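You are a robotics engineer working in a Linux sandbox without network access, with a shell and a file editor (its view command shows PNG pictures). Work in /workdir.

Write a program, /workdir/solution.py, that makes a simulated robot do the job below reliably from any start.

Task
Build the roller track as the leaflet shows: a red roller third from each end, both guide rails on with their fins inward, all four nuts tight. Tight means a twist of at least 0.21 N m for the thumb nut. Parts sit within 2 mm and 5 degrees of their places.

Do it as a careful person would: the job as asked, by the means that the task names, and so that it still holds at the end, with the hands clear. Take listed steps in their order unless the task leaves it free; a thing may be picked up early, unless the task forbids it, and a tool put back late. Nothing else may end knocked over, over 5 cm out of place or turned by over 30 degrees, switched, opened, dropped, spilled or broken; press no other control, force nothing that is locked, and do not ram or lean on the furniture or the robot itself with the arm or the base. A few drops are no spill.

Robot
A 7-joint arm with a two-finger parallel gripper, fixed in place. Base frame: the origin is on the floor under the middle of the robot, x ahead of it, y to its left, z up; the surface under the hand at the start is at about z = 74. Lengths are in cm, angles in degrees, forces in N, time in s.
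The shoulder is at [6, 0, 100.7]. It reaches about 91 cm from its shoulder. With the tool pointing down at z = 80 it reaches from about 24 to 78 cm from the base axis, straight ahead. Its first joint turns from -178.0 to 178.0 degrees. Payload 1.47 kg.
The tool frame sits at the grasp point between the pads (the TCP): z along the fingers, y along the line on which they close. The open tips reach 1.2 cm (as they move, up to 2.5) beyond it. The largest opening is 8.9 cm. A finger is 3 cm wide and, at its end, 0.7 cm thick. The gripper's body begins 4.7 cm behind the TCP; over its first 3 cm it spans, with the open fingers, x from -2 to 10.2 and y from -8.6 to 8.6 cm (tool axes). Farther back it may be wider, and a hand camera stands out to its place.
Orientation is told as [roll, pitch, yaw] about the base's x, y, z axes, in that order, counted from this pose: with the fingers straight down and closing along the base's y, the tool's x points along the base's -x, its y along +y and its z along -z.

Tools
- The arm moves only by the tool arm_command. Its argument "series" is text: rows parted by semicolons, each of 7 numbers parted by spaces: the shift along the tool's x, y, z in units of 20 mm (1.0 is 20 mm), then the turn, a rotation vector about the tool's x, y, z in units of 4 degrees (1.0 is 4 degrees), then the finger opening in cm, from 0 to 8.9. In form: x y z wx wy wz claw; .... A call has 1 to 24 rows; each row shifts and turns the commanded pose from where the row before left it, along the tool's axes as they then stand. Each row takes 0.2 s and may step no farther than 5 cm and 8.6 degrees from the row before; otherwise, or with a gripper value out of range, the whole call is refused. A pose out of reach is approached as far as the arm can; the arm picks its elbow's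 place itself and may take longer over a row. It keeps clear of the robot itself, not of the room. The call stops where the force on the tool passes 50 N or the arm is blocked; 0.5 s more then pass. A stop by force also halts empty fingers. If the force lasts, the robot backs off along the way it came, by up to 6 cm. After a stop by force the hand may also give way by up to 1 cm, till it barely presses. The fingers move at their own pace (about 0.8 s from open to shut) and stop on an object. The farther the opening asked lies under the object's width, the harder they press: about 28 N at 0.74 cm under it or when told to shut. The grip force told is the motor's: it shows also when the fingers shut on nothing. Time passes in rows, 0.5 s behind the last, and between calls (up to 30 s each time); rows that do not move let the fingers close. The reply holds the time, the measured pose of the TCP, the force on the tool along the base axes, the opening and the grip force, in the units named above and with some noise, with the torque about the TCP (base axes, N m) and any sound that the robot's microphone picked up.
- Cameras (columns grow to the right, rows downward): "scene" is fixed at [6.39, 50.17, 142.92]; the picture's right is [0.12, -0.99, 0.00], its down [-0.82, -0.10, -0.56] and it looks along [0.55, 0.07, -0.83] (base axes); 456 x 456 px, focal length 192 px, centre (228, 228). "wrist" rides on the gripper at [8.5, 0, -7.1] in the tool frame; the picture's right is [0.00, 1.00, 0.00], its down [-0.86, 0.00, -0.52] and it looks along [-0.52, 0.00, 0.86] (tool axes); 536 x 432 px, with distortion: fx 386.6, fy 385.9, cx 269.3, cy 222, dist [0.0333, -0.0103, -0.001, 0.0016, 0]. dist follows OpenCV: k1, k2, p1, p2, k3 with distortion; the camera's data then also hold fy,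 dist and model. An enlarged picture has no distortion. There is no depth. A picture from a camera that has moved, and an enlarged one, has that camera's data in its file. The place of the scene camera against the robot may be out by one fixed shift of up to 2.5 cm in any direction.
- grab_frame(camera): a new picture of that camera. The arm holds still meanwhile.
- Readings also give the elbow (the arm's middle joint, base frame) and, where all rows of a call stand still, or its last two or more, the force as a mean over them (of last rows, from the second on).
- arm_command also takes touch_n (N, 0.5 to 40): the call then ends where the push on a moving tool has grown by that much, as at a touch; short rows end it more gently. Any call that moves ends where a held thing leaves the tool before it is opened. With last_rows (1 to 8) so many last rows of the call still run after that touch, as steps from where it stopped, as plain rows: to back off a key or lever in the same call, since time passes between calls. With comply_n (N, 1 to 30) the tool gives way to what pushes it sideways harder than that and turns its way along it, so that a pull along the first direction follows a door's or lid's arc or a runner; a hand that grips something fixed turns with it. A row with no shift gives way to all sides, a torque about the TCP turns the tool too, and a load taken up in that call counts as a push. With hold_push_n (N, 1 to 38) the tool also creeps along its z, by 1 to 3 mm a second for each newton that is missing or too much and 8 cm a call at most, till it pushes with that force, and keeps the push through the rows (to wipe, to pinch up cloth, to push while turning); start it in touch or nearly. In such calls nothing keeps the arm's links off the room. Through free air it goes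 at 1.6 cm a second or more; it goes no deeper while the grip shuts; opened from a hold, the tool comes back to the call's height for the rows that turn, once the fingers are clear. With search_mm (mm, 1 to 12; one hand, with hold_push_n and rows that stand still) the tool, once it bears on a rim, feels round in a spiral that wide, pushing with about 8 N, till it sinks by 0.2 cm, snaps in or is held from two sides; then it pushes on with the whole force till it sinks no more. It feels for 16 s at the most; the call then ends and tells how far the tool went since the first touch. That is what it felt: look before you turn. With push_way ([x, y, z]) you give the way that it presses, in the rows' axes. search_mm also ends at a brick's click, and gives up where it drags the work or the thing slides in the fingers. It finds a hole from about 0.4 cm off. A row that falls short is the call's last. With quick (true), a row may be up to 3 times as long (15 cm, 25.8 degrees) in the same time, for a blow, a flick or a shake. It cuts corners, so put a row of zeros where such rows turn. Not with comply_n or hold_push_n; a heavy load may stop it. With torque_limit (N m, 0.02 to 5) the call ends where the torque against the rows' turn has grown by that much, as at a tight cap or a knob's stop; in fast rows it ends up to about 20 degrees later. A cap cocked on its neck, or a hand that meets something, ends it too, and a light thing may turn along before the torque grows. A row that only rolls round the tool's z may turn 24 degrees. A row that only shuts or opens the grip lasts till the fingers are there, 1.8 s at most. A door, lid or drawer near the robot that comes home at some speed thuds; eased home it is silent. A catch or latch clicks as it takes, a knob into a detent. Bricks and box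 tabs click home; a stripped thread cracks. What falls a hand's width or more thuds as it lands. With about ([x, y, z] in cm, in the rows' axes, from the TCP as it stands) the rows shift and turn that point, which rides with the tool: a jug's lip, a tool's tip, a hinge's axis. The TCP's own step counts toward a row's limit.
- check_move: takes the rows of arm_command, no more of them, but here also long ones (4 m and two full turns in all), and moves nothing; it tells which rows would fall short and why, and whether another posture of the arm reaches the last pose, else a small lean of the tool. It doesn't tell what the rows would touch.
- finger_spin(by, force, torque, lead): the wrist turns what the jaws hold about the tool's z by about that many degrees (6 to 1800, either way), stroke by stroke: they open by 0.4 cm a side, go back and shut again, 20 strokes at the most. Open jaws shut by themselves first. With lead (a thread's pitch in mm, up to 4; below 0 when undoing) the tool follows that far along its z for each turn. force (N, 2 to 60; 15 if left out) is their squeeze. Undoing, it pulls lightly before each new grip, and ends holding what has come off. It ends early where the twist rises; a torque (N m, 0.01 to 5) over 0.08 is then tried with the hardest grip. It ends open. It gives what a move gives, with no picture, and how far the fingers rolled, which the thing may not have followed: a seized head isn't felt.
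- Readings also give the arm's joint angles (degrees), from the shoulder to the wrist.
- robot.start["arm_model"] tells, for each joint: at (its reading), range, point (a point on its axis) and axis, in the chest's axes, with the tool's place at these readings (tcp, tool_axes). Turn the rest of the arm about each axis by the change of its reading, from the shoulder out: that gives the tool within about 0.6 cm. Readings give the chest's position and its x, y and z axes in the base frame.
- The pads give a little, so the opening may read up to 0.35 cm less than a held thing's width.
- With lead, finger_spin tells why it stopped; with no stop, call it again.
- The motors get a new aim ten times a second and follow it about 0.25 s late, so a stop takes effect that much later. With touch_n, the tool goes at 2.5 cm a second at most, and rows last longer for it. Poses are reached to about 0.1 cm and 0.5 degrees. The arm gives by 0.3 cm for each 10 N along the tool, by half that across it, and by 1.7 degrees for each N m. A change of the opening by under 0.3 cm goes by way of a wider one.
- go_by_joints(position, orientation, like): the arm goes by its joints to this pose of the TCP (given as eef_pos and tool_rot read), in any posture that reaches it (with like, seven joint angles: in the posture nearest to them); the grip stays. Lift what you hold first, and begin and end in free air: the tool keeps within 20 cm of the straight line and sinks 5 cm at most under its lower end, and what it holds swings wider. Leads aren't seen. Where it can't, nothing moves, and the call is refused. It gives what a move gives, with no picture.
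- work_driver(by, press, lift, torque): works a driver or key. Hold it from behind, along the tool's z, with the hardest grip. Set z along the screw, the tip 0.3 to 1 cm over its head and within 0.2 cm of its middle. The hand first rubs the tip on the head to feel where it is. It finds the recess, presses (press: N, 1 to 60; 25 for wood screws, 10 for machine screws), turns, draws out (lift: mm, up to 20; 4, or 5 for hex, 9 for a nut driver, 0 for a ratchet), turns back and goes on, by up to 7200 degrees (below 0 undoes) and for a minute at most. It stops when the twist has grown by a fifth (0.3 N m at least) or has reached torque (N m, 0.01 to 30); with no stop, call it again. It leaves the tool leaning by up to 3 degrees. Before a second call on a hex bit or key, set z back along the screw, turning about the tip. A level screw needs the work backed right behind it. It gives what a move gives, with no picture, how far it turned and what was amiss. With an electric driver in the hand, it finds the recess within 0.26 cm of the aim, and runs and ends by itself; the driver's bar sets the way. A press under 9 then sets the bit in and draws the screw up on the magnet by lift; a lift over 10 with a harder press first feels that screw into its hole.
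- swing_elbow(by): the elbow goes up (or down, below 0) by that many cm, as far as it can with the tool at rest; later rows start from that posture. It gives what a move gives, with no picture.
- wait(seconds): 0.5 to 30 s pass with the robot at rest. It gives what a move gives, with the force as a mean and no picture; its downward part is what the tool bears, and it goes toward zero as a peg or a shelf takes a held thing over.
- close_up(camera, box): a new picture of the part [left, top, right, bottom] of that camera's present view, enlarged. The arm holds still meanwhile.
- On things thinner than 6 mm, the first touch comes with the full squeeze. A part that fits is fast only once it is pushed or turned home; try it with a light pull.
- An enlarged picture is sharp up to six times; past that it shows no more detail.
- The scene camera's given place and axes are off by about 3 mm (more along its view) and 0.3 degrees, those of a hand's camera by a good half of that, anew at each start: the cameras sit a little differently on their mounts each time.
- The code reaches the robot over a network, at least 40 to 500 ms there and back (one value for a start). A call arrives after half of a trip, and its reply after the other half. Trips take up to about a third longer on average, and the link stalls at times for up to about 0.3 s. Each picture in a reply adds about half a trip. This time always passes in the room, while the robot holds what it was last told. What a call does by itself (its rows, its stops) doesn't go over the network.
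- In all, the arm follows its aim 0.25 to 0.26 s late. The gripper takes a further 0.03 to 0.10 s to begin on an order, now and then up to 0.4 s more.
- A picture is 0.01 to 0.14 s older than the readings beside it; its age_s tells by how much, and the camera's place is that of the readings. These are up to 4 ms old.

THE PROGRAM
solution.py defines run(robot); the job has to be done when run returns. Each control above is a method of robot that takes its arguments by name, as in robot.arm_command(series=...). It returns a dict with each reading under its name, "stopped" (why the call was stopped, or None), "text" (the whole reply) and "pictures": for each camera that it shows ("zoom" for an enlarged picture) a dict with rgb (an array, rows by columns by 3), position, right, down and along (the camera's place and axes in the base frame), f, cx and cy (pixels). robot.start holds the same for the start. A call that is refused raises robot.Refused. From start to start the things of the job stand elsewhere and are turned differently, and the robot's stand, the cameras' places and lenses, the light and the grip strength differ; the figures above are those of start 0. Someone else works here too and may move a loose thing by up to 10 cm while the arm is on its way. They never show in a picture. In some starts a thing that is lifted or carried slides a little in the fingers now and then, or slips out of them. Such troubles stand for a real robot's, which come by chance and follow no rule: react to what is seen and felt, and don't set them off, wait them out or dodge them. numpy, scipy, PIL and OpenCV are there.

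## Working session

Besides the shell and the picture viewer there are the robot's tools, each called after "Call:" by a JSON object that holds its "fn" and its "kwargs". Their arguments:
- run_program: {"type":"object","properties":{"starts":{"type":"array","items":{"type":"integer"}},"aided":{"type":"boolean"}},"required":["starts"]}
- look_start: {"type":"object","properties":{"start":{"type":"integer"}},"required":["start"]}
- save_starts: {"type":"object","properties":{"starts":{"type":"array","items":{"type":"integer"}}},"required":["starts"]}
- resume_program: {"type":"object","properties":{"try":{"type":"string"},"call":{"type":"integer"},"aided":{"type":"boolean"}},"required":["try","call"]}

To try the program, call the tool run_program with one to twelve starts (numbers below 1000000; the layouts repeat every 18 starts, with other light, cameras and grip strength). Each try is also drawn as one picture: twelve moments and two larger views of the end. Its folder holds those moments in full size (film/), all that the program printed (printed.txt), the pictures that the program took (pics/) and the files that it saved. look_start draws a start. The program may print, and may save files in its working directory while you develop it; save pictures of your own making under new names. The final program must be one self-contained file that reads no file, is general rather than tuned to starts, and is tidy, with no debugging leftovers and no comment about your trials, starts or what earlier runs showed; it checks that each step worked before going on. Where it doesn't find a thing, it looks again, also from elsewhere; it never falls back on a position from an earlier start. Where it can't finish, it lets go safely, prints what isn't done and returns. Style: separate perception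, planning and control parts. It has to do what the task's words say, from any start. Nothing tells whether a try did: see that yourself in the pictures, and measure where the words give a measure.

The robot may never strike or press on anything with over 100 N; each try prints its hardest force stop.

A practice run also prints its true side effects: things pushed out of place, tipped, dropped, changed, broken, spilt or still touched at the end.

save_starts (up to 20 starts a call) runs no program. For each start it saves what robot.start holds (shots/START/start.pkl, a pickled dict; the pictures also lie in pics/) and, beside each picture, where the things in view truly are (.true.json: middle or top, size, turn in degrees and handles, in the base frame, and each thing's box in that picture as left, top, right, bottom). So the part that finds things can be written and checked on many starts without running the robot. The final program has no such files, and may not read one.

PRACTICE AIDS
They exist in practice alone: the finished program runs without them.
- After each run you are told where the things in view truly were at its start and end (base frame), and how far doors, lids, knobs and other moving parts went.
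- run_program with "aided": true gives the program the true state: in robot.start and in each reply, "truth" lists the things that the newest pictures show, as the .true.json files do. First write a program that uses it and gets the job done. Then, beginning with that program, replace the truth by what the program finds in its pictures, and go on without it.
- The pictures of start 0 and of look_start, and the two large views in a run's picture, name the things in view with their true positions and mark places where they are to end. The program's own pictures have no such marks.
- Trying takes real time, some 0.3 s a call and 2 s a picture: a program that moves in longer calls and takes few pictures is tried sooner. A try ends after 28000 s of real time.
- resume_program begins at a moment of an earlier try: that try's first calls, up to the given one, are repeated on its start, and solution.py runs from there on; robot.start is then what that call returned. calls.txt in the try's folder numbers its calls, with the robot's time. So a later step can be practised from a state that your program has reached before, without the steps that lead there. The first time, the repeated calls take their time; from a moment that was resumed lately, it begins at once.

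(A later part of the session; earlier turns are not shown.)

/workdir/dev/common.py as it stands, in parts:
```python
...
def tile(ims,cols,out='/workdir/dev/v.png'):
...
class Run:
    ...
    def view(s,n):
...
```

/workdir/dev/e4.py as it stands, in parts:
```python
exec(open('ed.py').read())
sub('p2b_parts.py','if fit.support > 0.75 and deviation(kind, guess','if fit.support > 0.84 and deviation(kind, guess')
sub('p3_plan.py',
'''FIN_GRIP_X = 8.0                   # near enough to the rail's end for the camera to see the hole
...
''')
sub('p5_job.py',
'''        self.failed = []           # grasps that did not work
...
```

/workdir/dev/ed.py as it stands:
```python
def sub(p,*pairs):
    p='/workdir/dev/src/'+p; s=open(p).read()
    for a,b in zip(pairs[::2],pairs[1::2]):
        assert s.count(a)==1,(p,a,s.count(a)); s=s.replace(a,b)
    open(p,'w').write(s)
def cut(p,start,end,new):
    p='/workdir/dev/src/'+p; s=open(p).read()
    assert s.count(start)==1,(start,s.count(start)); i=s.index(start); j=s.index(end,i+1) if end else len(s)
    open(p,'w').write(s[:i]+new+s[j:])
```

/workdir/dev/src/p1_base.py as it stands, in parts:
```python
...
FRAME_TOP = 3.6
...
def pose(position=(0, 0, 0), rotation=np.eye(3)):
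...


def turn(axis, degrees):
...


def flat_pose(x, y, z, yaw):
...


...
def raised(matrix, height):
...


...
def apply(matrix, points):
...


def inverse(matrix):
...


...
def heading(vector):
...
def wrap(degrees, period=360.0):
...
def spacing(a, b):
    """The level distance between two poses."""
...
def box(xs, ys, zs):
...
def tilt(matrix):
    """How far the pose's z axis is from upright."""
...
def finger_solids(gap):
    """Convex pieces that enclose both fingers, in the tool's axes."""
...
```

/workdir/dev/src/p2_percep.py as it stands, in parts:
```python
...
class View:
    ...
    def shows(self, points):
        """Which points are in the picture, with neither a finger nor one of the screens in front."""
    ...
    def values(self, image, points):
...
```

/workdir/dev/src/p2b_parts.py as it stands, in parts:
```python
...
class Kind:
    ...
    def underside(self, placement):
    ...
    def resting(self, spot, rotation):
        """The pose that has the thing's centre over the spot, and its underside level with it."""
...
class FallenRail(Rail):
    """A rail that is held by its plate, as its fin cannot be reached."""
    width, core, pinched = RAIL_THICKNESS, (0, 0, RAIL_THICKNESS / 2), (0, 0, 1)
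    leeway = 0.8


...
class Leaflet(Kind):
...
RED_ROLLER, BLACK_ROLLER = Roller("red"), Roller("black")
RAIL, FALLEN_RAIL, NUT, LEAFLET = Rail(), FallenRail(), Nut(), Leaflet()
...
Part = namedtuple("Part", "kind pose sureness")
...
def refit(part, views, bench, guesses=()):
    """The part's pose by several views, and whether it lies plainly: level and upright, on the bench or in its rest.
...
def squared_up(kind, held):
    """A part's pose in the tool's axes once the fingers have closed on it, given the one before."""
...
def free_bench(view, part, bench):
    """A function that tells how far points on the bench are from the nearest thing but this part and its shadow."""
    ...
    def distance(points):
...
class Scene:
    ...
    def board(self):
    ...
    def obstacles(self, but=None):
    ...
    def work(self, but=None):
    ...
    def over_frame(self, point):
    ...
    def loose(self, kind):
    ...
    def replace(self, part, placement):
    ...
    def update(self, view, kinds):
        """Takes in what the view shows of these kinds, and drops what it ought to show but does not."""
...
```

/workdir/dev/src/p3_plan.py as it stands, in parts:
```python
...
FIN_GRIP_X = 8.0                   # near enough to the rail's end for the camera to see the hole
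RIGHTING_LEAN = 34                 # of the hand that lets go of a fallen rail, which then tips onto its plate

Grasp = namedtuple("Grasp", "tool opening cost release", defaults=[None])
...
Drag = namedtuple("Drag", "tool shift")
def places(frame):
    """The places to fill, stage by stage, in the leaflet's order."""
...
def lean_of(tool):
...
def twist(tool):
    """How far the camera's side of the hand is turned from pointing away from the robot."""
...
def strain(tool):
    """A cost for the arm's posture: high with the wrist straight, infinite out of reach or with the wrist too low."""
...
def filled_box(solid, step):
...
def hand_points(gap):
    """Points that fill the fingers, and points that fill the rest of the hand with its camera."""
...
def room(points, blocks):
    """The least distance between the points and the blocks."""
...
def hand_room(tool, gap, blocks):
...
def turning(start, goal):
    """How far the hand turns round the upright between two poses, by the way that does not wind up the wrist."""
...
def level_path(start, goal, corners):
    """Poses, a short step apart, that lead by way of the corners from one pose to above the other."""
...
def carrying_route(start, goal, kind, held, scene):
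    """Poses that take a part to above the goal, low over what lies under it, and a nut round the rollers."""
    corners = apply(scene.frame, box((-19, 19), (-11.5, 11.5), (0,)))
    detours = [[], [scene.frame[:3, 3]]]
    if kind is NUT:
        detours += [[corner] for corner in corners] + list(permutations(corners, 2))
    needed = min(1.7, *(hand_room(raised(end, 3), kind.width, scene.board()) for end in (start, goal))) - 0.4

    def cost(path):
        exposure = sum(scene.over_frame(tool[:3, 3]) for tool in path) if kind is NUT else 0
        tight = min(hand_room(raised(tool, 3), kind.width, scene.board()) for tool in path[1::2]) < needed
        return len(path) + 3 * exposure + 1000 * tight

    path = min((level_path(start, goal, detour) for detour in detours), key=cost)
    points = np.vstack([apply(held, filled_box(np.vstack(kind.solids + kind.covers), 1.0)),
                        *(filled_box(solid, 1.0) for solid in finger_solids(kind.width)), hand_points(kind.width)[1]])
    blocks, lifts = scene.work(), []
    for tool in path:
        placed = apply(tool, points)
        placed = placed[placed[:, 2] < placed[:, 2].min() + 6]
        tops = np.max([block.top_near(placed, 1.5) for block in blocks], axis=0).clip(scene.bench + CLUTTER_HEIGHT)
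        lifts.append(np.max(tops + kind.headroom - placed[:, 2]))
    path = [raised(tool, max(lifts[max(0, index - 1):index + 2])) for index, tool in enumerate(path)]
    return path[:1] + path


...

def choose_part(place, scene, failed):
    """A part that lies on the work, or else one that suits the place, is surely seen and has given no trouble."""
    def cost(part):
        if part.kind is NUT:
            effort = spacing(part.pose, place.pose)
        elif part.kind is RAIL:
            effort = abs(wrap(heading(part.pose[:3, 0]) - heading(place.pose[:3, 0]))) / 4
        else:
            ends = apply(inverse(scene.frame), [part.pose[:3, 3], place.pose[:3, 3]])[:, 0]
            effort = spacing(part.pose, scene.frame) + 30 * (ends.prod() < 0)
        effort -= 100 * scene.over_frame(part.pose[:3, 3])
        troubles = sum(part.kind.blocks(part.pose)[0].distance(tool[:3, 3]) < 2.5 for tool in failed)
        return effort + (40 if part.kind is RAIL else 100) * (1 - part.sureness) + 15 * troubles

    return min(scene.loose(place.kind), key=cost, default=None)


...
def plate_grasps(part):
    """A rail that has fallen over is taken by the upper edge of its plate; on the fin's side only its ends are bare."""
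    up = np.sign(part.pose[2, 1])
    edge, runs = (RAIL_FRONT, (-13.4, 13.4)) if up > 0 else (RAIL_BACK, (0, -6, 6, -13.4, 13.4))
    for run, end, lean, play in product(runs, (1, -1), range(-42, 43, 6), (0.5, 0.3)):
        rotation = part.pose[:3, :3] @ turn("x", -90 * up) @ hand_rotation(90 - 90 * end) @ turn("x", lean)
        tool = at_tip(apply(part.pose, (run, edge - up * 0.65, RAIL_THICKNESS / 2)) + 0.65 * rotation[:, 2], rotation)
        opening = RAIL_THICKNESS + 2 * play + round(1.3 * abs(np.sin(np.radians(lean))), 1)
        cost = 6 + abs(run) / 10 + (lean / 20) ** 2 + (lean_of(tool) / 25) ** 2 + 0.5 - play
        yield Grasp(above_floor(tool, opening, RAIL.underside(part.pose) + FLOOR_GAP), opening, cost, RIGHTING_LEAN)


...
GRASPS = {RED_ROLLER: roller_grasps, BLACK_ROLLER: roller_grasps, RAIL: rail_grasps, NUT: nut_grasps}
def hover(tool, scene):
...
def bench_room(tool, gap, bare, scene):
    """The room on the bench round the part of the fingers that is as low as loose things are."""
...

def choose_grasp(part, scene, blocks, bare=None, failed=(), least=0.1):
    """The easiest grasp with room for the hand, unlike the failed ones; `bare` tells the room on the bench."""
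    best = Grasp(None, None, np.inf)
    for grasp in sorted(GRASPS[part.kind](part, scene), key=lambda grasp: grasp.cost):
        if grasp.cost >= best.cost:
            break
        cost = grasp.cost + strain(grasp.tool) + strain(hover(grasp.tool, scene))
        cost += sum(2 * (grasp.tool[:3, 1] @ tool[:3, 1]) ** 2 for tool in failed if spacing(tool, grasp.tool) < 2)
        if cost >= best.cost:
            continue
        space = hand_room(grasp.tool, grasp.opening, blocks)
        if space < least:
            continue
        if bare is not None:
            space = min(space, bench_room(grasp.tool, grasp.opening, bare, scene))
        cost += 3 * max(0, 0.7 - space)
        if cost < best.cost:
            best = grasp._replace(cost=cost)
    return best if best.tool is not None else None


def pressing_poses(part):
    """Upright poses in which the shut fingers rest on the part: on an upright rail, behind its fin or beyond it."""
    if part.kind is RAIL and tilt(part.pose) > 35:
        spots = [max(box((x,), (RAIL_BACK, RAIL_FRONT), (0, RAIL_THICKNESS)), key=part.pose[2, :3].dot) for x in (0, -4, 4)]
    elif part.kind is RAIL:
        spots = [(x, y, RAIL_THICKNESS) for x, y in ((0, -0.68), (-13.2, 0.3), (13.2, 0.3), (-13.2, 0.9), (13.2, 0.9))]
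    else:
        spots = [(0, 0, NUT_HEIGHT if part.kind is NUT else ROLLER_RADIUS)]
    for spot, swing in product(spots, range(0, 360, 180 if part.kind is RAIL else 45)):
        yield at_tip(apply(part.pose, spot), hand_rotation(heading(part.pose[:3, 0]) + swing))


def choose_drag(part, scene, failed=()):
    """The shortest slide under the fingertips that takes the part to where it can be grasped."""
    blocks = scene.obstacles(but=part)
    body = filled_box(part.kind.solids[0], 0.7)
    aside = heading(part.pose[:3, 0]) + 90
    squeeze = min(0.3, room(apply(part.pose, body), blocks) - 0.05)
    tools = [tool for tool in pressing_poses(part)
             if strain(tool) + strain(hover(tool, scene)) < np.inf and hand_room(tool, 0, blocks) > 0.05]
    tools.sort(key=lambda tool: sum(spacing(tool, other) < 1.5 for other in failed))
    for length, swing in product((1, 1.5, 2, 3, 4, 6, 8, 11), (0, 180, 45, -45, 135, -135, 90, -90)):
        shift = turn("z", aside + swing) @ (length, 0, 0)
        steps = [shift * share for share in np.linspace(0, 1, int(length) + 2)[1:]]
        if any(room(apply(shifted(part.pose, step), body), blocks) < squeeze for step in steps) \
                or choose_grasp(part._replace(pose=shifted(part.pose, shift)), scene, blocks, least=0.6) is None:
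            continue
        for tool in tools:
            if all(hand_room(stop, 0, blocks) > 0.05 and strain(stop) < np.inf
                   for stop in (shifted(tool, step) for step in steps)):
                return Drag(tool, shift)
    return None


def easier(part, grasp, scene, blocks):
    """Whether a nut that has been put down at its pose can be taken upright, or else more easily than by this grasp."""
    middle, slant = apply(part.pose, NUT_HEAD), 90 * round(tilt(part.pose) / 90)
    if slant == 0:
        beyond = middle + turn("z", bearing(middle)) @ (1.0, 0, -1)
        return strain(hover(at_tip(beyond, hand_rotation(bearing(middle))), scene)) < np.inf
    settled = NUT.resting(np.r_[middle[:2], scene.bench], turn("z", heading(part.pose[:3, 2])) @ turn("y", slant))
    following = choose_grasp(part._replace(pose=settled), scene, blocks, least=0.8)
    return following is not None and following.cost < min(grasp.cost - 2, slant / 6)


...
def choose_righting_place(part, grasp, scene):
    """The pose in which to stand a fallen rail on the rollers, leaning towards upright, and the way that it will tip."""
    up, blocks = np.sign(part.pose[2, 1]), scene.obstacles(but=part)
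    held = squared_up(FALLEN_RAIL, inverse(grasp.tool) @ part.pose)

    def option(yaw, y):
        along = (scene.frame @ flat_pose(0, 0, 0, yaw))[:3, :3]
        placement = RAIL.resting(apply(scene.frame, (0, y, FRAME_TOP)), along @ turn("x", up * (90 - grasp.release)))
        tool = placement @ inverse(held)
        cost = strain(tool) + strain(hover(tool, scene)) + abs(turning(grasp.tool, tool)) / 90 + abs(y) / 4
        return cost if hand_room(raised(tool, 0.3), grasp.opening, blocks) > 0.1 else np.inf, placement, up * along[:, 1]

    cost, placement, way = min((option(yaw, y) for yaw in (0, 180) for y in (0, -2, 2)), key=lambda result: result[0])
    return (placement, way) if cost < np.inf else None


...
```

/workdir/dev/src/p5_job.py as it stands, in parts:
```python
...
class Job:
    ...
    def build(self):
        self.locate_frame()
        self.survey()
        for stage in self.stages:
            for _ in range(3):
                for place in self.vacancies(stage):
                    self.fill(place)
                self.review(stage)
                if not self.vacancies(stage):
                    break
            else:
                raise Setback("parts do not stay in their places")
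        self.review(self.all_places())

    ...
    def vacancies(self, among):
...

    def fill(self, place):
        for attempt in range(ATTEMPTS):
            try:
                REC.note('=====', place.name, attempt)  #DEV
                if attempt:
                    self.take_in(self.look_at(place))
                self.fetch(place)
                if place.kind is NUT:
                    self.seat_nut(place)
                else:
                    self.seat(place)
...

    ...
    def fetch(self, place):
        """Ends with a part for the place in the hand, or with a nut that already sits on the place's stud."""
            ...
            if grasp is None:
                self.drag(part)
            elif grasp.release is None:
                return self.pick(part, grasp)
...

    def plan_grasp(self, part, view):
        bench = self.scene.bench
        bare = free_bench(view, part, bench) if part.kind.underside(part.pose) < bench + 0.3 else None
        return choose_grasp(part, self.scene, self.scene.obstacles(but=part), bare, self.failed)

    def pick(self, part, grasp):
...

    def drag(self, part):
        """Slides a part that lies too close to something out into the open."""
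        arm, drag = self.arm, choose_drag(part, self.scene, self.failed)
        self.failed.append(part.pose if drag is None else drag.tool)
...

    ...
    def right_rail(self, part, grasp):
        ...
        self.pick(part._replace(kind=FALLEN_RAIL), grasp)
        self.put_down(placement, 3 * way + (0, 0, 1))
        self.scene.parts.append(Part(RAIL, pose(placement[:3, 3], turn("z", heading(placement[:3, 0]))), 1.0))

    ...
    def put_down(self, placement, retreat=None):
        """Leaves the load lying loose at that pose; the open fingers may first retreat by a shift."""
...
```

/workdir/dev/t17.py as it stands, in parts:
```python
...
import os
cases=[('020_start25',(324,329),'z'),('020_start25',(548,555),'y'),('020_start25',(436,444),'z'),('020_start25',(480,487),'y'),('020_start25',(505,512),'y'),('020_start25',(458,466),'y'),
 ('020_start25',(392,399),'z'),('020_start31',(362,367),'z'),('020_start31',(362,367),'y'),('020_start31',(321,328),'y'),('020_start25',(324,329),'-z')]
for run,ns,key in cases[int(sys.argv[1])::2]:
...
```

```bash
cd /workdir/dev; python3 - <<'E'
exec(open('ed.py').read())
# --- choice of part and place
sub('p3_plan.py','''            effort = abs(wrap(heading(part.pose[:3, 0]) - heading(place.pose[:3, 0]))) / 4
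''','''            effort = mismatch(part, place) / 6 + 60 * (tilt(part.pose) > 35) - 25 * (part.pose[2, 3] - scene.bench)
''',
'''        troubles = sum(part.kind.blocks(part.pose)[0].distance(tool[:3, 3]) < 2.5 for tool in failed)
        return effort + (40 if part.kind is RAIL else 100) * (1 - part.sureness) + 15 * troubles
''','''        return effort + (40 if part.kind is RAIL else 100) * (1 - part.sureness) + 20 * troubles(part, failed)
''',
'''def choose_part(place, scene, failed):''','''def mismatch(part, place):
    """How far the part would have to be turned round the upright."""
    return abs(wrap(heading(part.pose[:3, 0]) - heading(place.pose[:3, 0])))


def troubles(part, failed):
    """How many of the failed tool poses were at this part."""
    return sum(part.kind.blocks(part.pose)[0].distance(tool[:3, 3]) < 2.5 for tool in failed)


def choose_part(place, scene, failed):''')
# --- grasps
cut('p3_plan.py','def choose_grasp(','def pressing_poses(','''def choose_grasp(part, scene, blocks, bare=None, failed=(), least=0.1):
    """The easiest grasp with room for the hand, unlike the failed ones.

    `bare` tells the room on the bench.  It can be misled by marks and shadows, so it rules a grasp out only where the
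    part has given trouble.
    """
    best, wary = Grasp(None, None, np.inf), least > 0.1 or troubles(part, failed)
    for grasp in sorted(GRASPS[part.kind](part, scene), key=lambda grasp: grasp.cost):
        if grasp.cost >= best.cost:
            break
        repeats = sum((grasp.tool[:3, 1] @ tool[:3, 1]) ** 2 for tool in failed if spacing(tool, grasp.tool) < 1.2)
        cost = grasp.cost + strain(grasp.tool) + strain(hover(grasp.tool, scene)) + 2 * repeats
        if cost >= best.cost or repeats > 2.5:
            continue
        space = hand_room(grasp.tool, grasp.opening, blocks)
        seen = space if bare is None or space < least else min(space, bench_room(grasp.tool, grasp.opening, bare, scene))
        cost += 3 * max(0, 0.7 - seen)
        if cost < best.cost and (seen if wary else space) >= least:
            best = grasp._replace(cost=cost)
    return best if best.tool is not None else None


''')
cut('p3_plan.py','def choose_drag(','def easier(','''def choose_drag(part, scene, failed, bare=None):
    """The shortest slide under the fingertips that takes the part to where it can be grasped."""
    blocks = scene.obstacles(but=part)
    body = filled_box(part.kind.solids[0], 0.7)
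    spine = np.linspace(*part.kind.ends[[0, -1]], 12)

    def leeway(step):
        placement = shifted(part.pose, step)
        seen = np.inf if bare is None else bare(apply(placement, spine)).min() - part.kind.half_size[1] / 2
        return min(0.35, room(apply(placement, body), blocks), seen)

    tools = [tool for tool in pressing_poses(part)
             if strain(tool) + strain(hover(tool, scene)) < np.inf and hand_room(tool, 0, blocks) > 0.05]
    tools.sort(key=lambda tool: sum(spacing(tool, other) < 1.5 for other in failed))
    for length, swing in product((1, 1.5, 2, 3, 4, 6, 8, 11), (90, -90, 45, -45, 135, -135, 0, 180)):
        shift = turn("z", heading(part.pose[:3, 0]) + swing) @ (length, 0, 0)
        steps = [shift * share for share in np.linspace(0, 1, int(length) + 2)]
        moved = part._replace(pose=shifted(part.pose, shift))
        if min(map(leeway, steps)) < leeway(steps[0]) - 0.05 or not choose_grasp(moved, scene, blocks, bare, failed, 0.6):
            continue
        for tool in tools:
            if all(hand_room(stop, 0, blocks) > 0.05 and strain(stop) < np.inf
                   for stop in (shifted(tool, step) for step in steps)):
                return Drag(tool, shift)
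    return None if bare is None else choose_drag(part, scene, failed)


''')
# --- righting
sub('p3_plan.py','RIGHTING_LEAN = 34                 # of the hand that lets go of a fallen rail, which then tips onto its plate',
'RIGHTING_LEANS = (48, 41, 34)      # of the hand that lets go of a fallen rail, which then tips onto its plate',
'opening, cost, RIGHTING_LEAN)','opening, cost, RIGHTING_LEANS[0])')
cut('p3_plan.py','    def option(yaw, y):','    return (placement, way) if','''    def option(yaw, y, lean):
        along = (scene.frame @ flat_pose(0, 0, 0, yaw))[:3, :3]
        placement = RAIL.resting(apply(scene.frame, (0, y, FRAME_TOP)), along @ turn("x", up * (90 - lean)))
        tool = placement @ inverse(held)
        cost = strain(tool) + strain(hover(tool, scene)) + abs(turning(grasp.tool, tool)) / 90 + abs(y) / 4 + up * lean / 10
        return cost if hand_room(raised(tool, 0.15), grasp.opening, blocks) > 0.1 else np.inf, placement, up * along[:, 1]

    options = (option(*choice) for choice in product((0, 180), (0, -2, 2, -3.5, 3.5), RIGHTING_LEANS))
    cost, placement, way = min(options, key=lambda result: result[0])
''')
sub('p2b_parts.py','    leeway = 0.8\n','    leeway = 0.3\n')
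sub('p5_job.py','self.put_down(placement, 3 * way + (0, 0, 1))','self.put_down(placement, 2.5 * way)')
# --- carrying: the load keeps clear of the leaflet
cut('p3_plan.py','    detours = [[], [scene.frame[:3, 3]]]','    blocks, lifts = scene.work(), []','''    detours = [[], [scene.frame[:3, 3]], [apply(scene.frame, (0, -9, 0))]]
    if kind is NUT:
        detours += [[corner] for corner in corners] + list(permutations(corners, 2))
    load = apply(held, filled_box(np.vstack(kind.solids + kind.covers), 1.0))

    def board_room(tool):
        tool = raised(tool, 3)
        return min(hand_room(tool, kind.width, scene.board()), room(apply(tool, load), scene.board()))

    def cost(path):
        exposure = sum(scene.over_frame(tool[:3, 3]) for tool in path) if kind is NUT else 0
        return len(path) + 3 * exposure + 1000 * max(0, needed - min(map(board_room, path[1::2])))

    needed = min(1.7, board_room(start), board_room(goal)) - 0.4
    path = min((level_path(start, goal, detour) for detour in detours), key=cost)
    points = np.vstack([load, *(filled_box(solid, 1.0) for solid in finger_solids(kind.width)), hand_points(kind.width)[1]])
''')
# --- job
sub('p5_job.py','''                for place in self.vacancies(stage):
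                    self.fill(place)
''','''                while self.vacancies(stage):
                    self.fill(self.vacancies(stage))
''',
'''    def fill(self, place):
        for attempt''','''    def fill(self, vacant):
        """Fills the first of these places; a rail goes to the side that it suits."""
        place = vacant[0]
        for attempt''',
'''                self.fetch(place)
                if place.kind is NUT:''','''                self.fetch(place)
                if place.kind is RAIL:
                    place = min(vacant, key=lambda side: mismatch(self.load, side))
                if place.kind is NUT:''',
'''                self.drag(part)
''','''                self.drag(part, view)
''',
'''    def plan_grasp(self, part, view):
        bench = self.scene.bench
        bare = free_bench(view, part, bench) if part.kind.underside(part.pose) < bench + 0.3 else None
        return choose_grasp(part, self.scene, self.scene.obstacles(but=part), bare, self.failed)
''','''    def bench_round(self, part, view):
        bench = self.scene.bench
        return free_bench(view, part, bench) if part.kind.underside(part.pose) < bench + 0.3 else None

    def plan_grasp(self, part, view):
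        return choose_grasp(part, self.scene, self.scene.obstacles(but=part), self.bench_round(part, view), self.failed)
''',
'''    def drag(self, part):''','''    def drag(self, part, view):''',
'''choose_drag(part, self.scene, self.failed)''','''choose_drag(part, self.scene, self.failed, self.bench_round(part, view))''')
E
cat > t18.py <<'E'
from common import *
R=Run('020_start33'); L=inverse(R.frame); S=R.scene
vs=[R.view(n) for n in (56,58,60,63)]
S.update(vs[0],[RED_ROLLER,BLACK_ROLLER,NUT]); p=min(S.loose(RED_ROLLER),key=lambda p:abs(p.pose[1,3]-12)); a,_=refit(p,vs,S.bench); p=S.replace(p,a)
bare=free_bench(vs[0],p,S.bench); failed=[]
for k in range(3):
    g=choose_grasp(p,S,S.obstacles(but=p),bare,failed); print(g and (g.tool[:3,3],g[1:]))
    if g is None: break
    failed.append(g.tool)
t=time.time(); d=choose_drag(p,S,failed,bare); print(d.tool[:3,3],heading(d.tool[:3,0]),d.shift,time.time()-t)
R=Run('020_start31'); L=inverse(R.frame); S=R.scene; v=R.view(375); S.filled=places(R.frame)[0]+places(R.frame)[1]; S.update(v,[RAIL])
for p in S.parts:
    bare=free_bench(v,p,S.bench); g=choose_grasp(p,S,S.obstacles(but=p),bare,[]); print(round(tilt(p.pose)),g and ((L@g.tool)[:3,3],lean_of(g.tool),g[1:]))
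    t=time.time(); d=choose_drag(p,S,[],bare); print('   ',d and ((L@d.tool)[:3,3],d.shift@R.frame[:3,:3]),time.time()-t)
print(round(tilt(choose_part(places(R.frame)[2][0],S,[]).pose)))
R=Run('020_start25'); L=inverse(R.frame); S=R.scene; P=places(R.frame); S.filled=P[0]+P[1]+P[2][:1]
for pos,rot in (((-0.4,3.73,5.11),(-89.4,0.8,-170.7)),((-0.28,0.37,5.03),(-87.6,0.4,-0.3)),((-1.01,10.87,1.06),(135.1,0.1,177.7))):
    p=Part(RAIL,R.frame@pose(pos,turn('xyz',rot)),1); S.parts=[p]; g=choose_grasp(p,S,S.obstacles(but=p)); pl,way=choose_righting_place(p,g,S)
    tool=pl@inverse(squared_up(FALLEN_RAIL,inverse(g.tool)@p.pose)); print((L@pl)[:3,3].round(1),round(tilt(pl)),round(heading((L@pl)[:3,0])),way@R.frame[:3,:3],round(lean_of(tool)),round(twist(tool)),strain(tool),hand_room(tool,1.1,S.obstacles(but=p)))
E
python3 t18.py
```

```text
# refit [48.24, 12.563, 74.791] tilt 0.032 dev 0.896 sup 0.977
(array([51.20800394, 12.99504555, 76.71446209]), (2.4, np.float64(3.6037047327813827), None))
None
[48.24002274 12.56258459 77.99124659] 8.290160392970032 [-0.14418626  0.98955057  0.        ] 0.4778451919555664
135 (array([-11.38103168,  11.80542737,   3.4251007 ]), np.float64(15.238912686685268), (np.float64(2.05), np.float64(11.560962958682666), 48))
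    (array([ 2.00137662, 11.67895494,  4.56431534]), array([-0.02310173, -0.99973312,  0.        ])) 0.26384830474853516
4 (array([ 9.79852548, 13.74924443,  4.17410669]), np.float64(4.3559115182344215), (np.float64(1.2999999999999998), np.float64(2.207359611787111), None))
    (array([ 2.06632083, 15.66594284,  3.20751303]), array([0.01937785, 0.99981223, 0.        ])) 0.04898571968078613
4
[-0.  -0.5  4.6] 42 0 [-0. -1.  0.] 48 96 0.2848150896984824 0.10567258752301889
[-0.  -0.5  4.6] 42 0 [-0. -1.  0.] 48 -84 0.21745368942492468 0.10567258752300546
[-0.  -0.2  4.3] 56 180 [-0. -1.  0.] 38 82 0.2067791281537796 0.4321651805011888
```

```bash
cd /workdir/dev; cat > t19.py <<'E'
from common import *
import re
ims=[]
def tint(rgb):
    l=np.log(cv2.GaussianBlur(rgb,(0,0),2.0)+12); return l[...,0]-l[...,1]
for run,n0,ns in (('020_start33',18,(56,105,63)),('020_start31',15,(227,375,297)),('020_start25',18,(673,687,115)),('017_start3',15,(200,300,400))):
    R=Run(run); have=[int(f[-8:-4]) for f in sorted(glob.glob(R.dir+'/p0*.pkl'))]; near=lambda n:min(have,key=lambda h:abs(h-n))
    v=R.view(near(n0)); pts=apply(R.frame,box(np.arange(-12,13),(-11,-12,-13),(0,))); pts=pts[v.shows(pts)]
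    ref=np.median(v.values(tint(v.rgb),pts)); print(run,ref,len(pts))
    for n in ns:
        v=R.view(near(n)); d=tint(v.rgb)-ref; im=np.uint8(v.rgb[:,:,::-1]).copy(); im[np.abs(d)>0.045]=im[np.abs(d)>0.045]//2+np.uint8([110,0,110]); ims.append(cv2.resize(im,None,fx=.8,fy=.8))
tile(ims,3)
E
python3 t19.py
```

```text
020_start33 0.0075220764 75
020_start31 -0.06733435 75
020_start25 -0.06853764 75
017_start3 -0.08633163 75
```

View /workdir/dev/v.png

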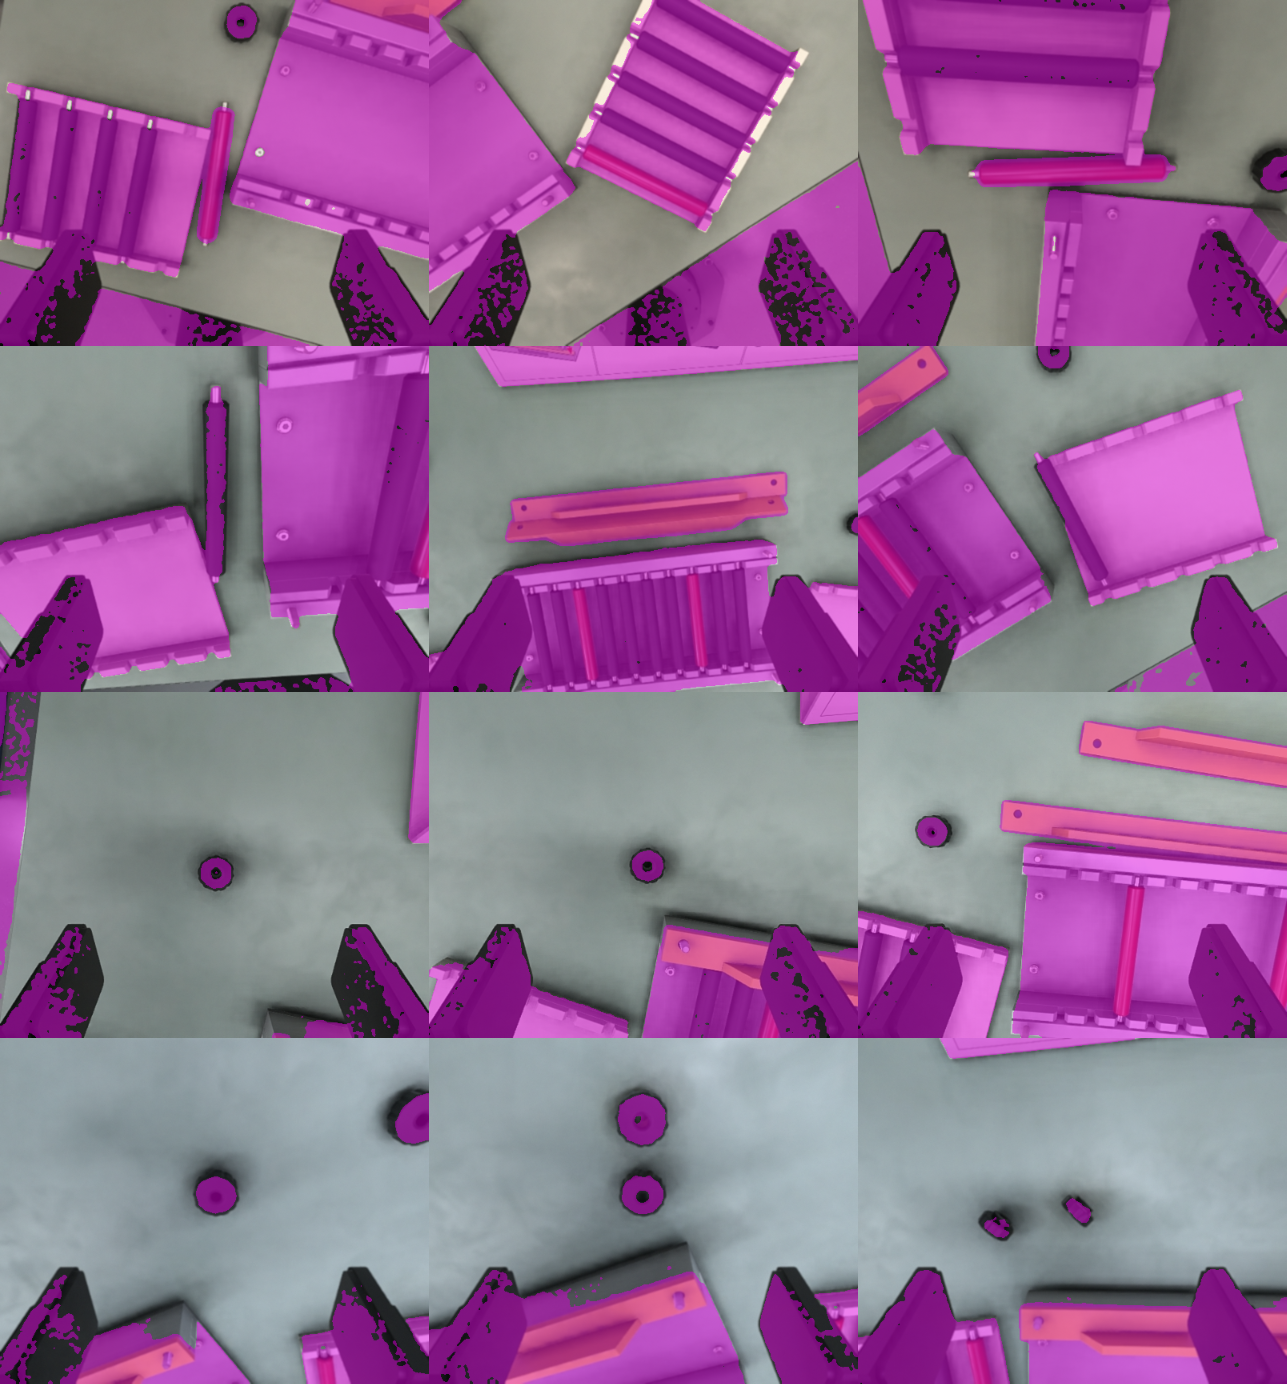

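```bash
cd /workdir/dev; ls; wc -l src/*.py; cat build.sh; cat ed.py
```

```text
ba0.py
build.sh
c2.npy
common.py
devfoot.py
e1.py
e2.py
e3.py
e4.py
ed.py
feat_b.npy
feat_n.npy
frames.pkl
geo.py
lg.sh
lib0.py
m_scene0.png
m_scene1.png
m_wrist0.png
m_wrist1.png
mkres.py
mm.py
mont.py
n_stray.py
o0.txt
o1.txt
o2.txt
ortho0.py
src
src_bak1
src_bak2
src_bak3
src_bak4
st0.pkl
st1.pkl
survey
t1.py
t10.py
t11.py
t12.py
t13.py
t14.py
t15.py
t16.py
t17.py
t18.py
t19.py
t2.py
t3.py
t4.py
t5.py
t6.py
t7.py
t8.py
t9.py
t_cal.py
t_dim.py
t_false.py
t_feat.py
t_find.py
t_frame.py
t_hand.py
t_nut.py
t_parts.py
t_plan.py
t_scene.py
t_show.py
t_stat.py
v.png
x_all.py
x_body.py
x_cal.py
x_cfg.py
x_drop.py
x_head.py
x_m.py
x_nut.py
x_q.py
x_res.py
   201 src/p1_base.py
   299 src/p2_percep.py
   608 src/p2b_parts.py
   490 src/p3_plan.py
   128 src/p4_control.py
   458 src/p5_job.py
  2184 total
#!/bin/bash
# build.sh [experiment file] : core + experiment + recorder
cd /workdir/dev
cat src/p*.py $1 devfoot.py > ../solution.py && python3 -m py_compile ../solution.py
def sub(p,*pairs):
    p='/workdir/dev/src/'+p; s=open(p).read()
    for a,b in zip(pairs[::2],pairs[1::2]):
        assert s.count(a)==1,(p,a,s.count(a)); s=s.replace(a,b)
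    open(p,'w').write(s)
def cut(p,start,end,new):
    p='/workdir/dev/src/'+p; s=open(p).read()
    assert s.count(start)==1,(start,s.count(start)); i=s.index(start); j=s.index(end,i+1) if end else len(s)
    open(p,'w').write(s[:i]+new+s[j:])
```

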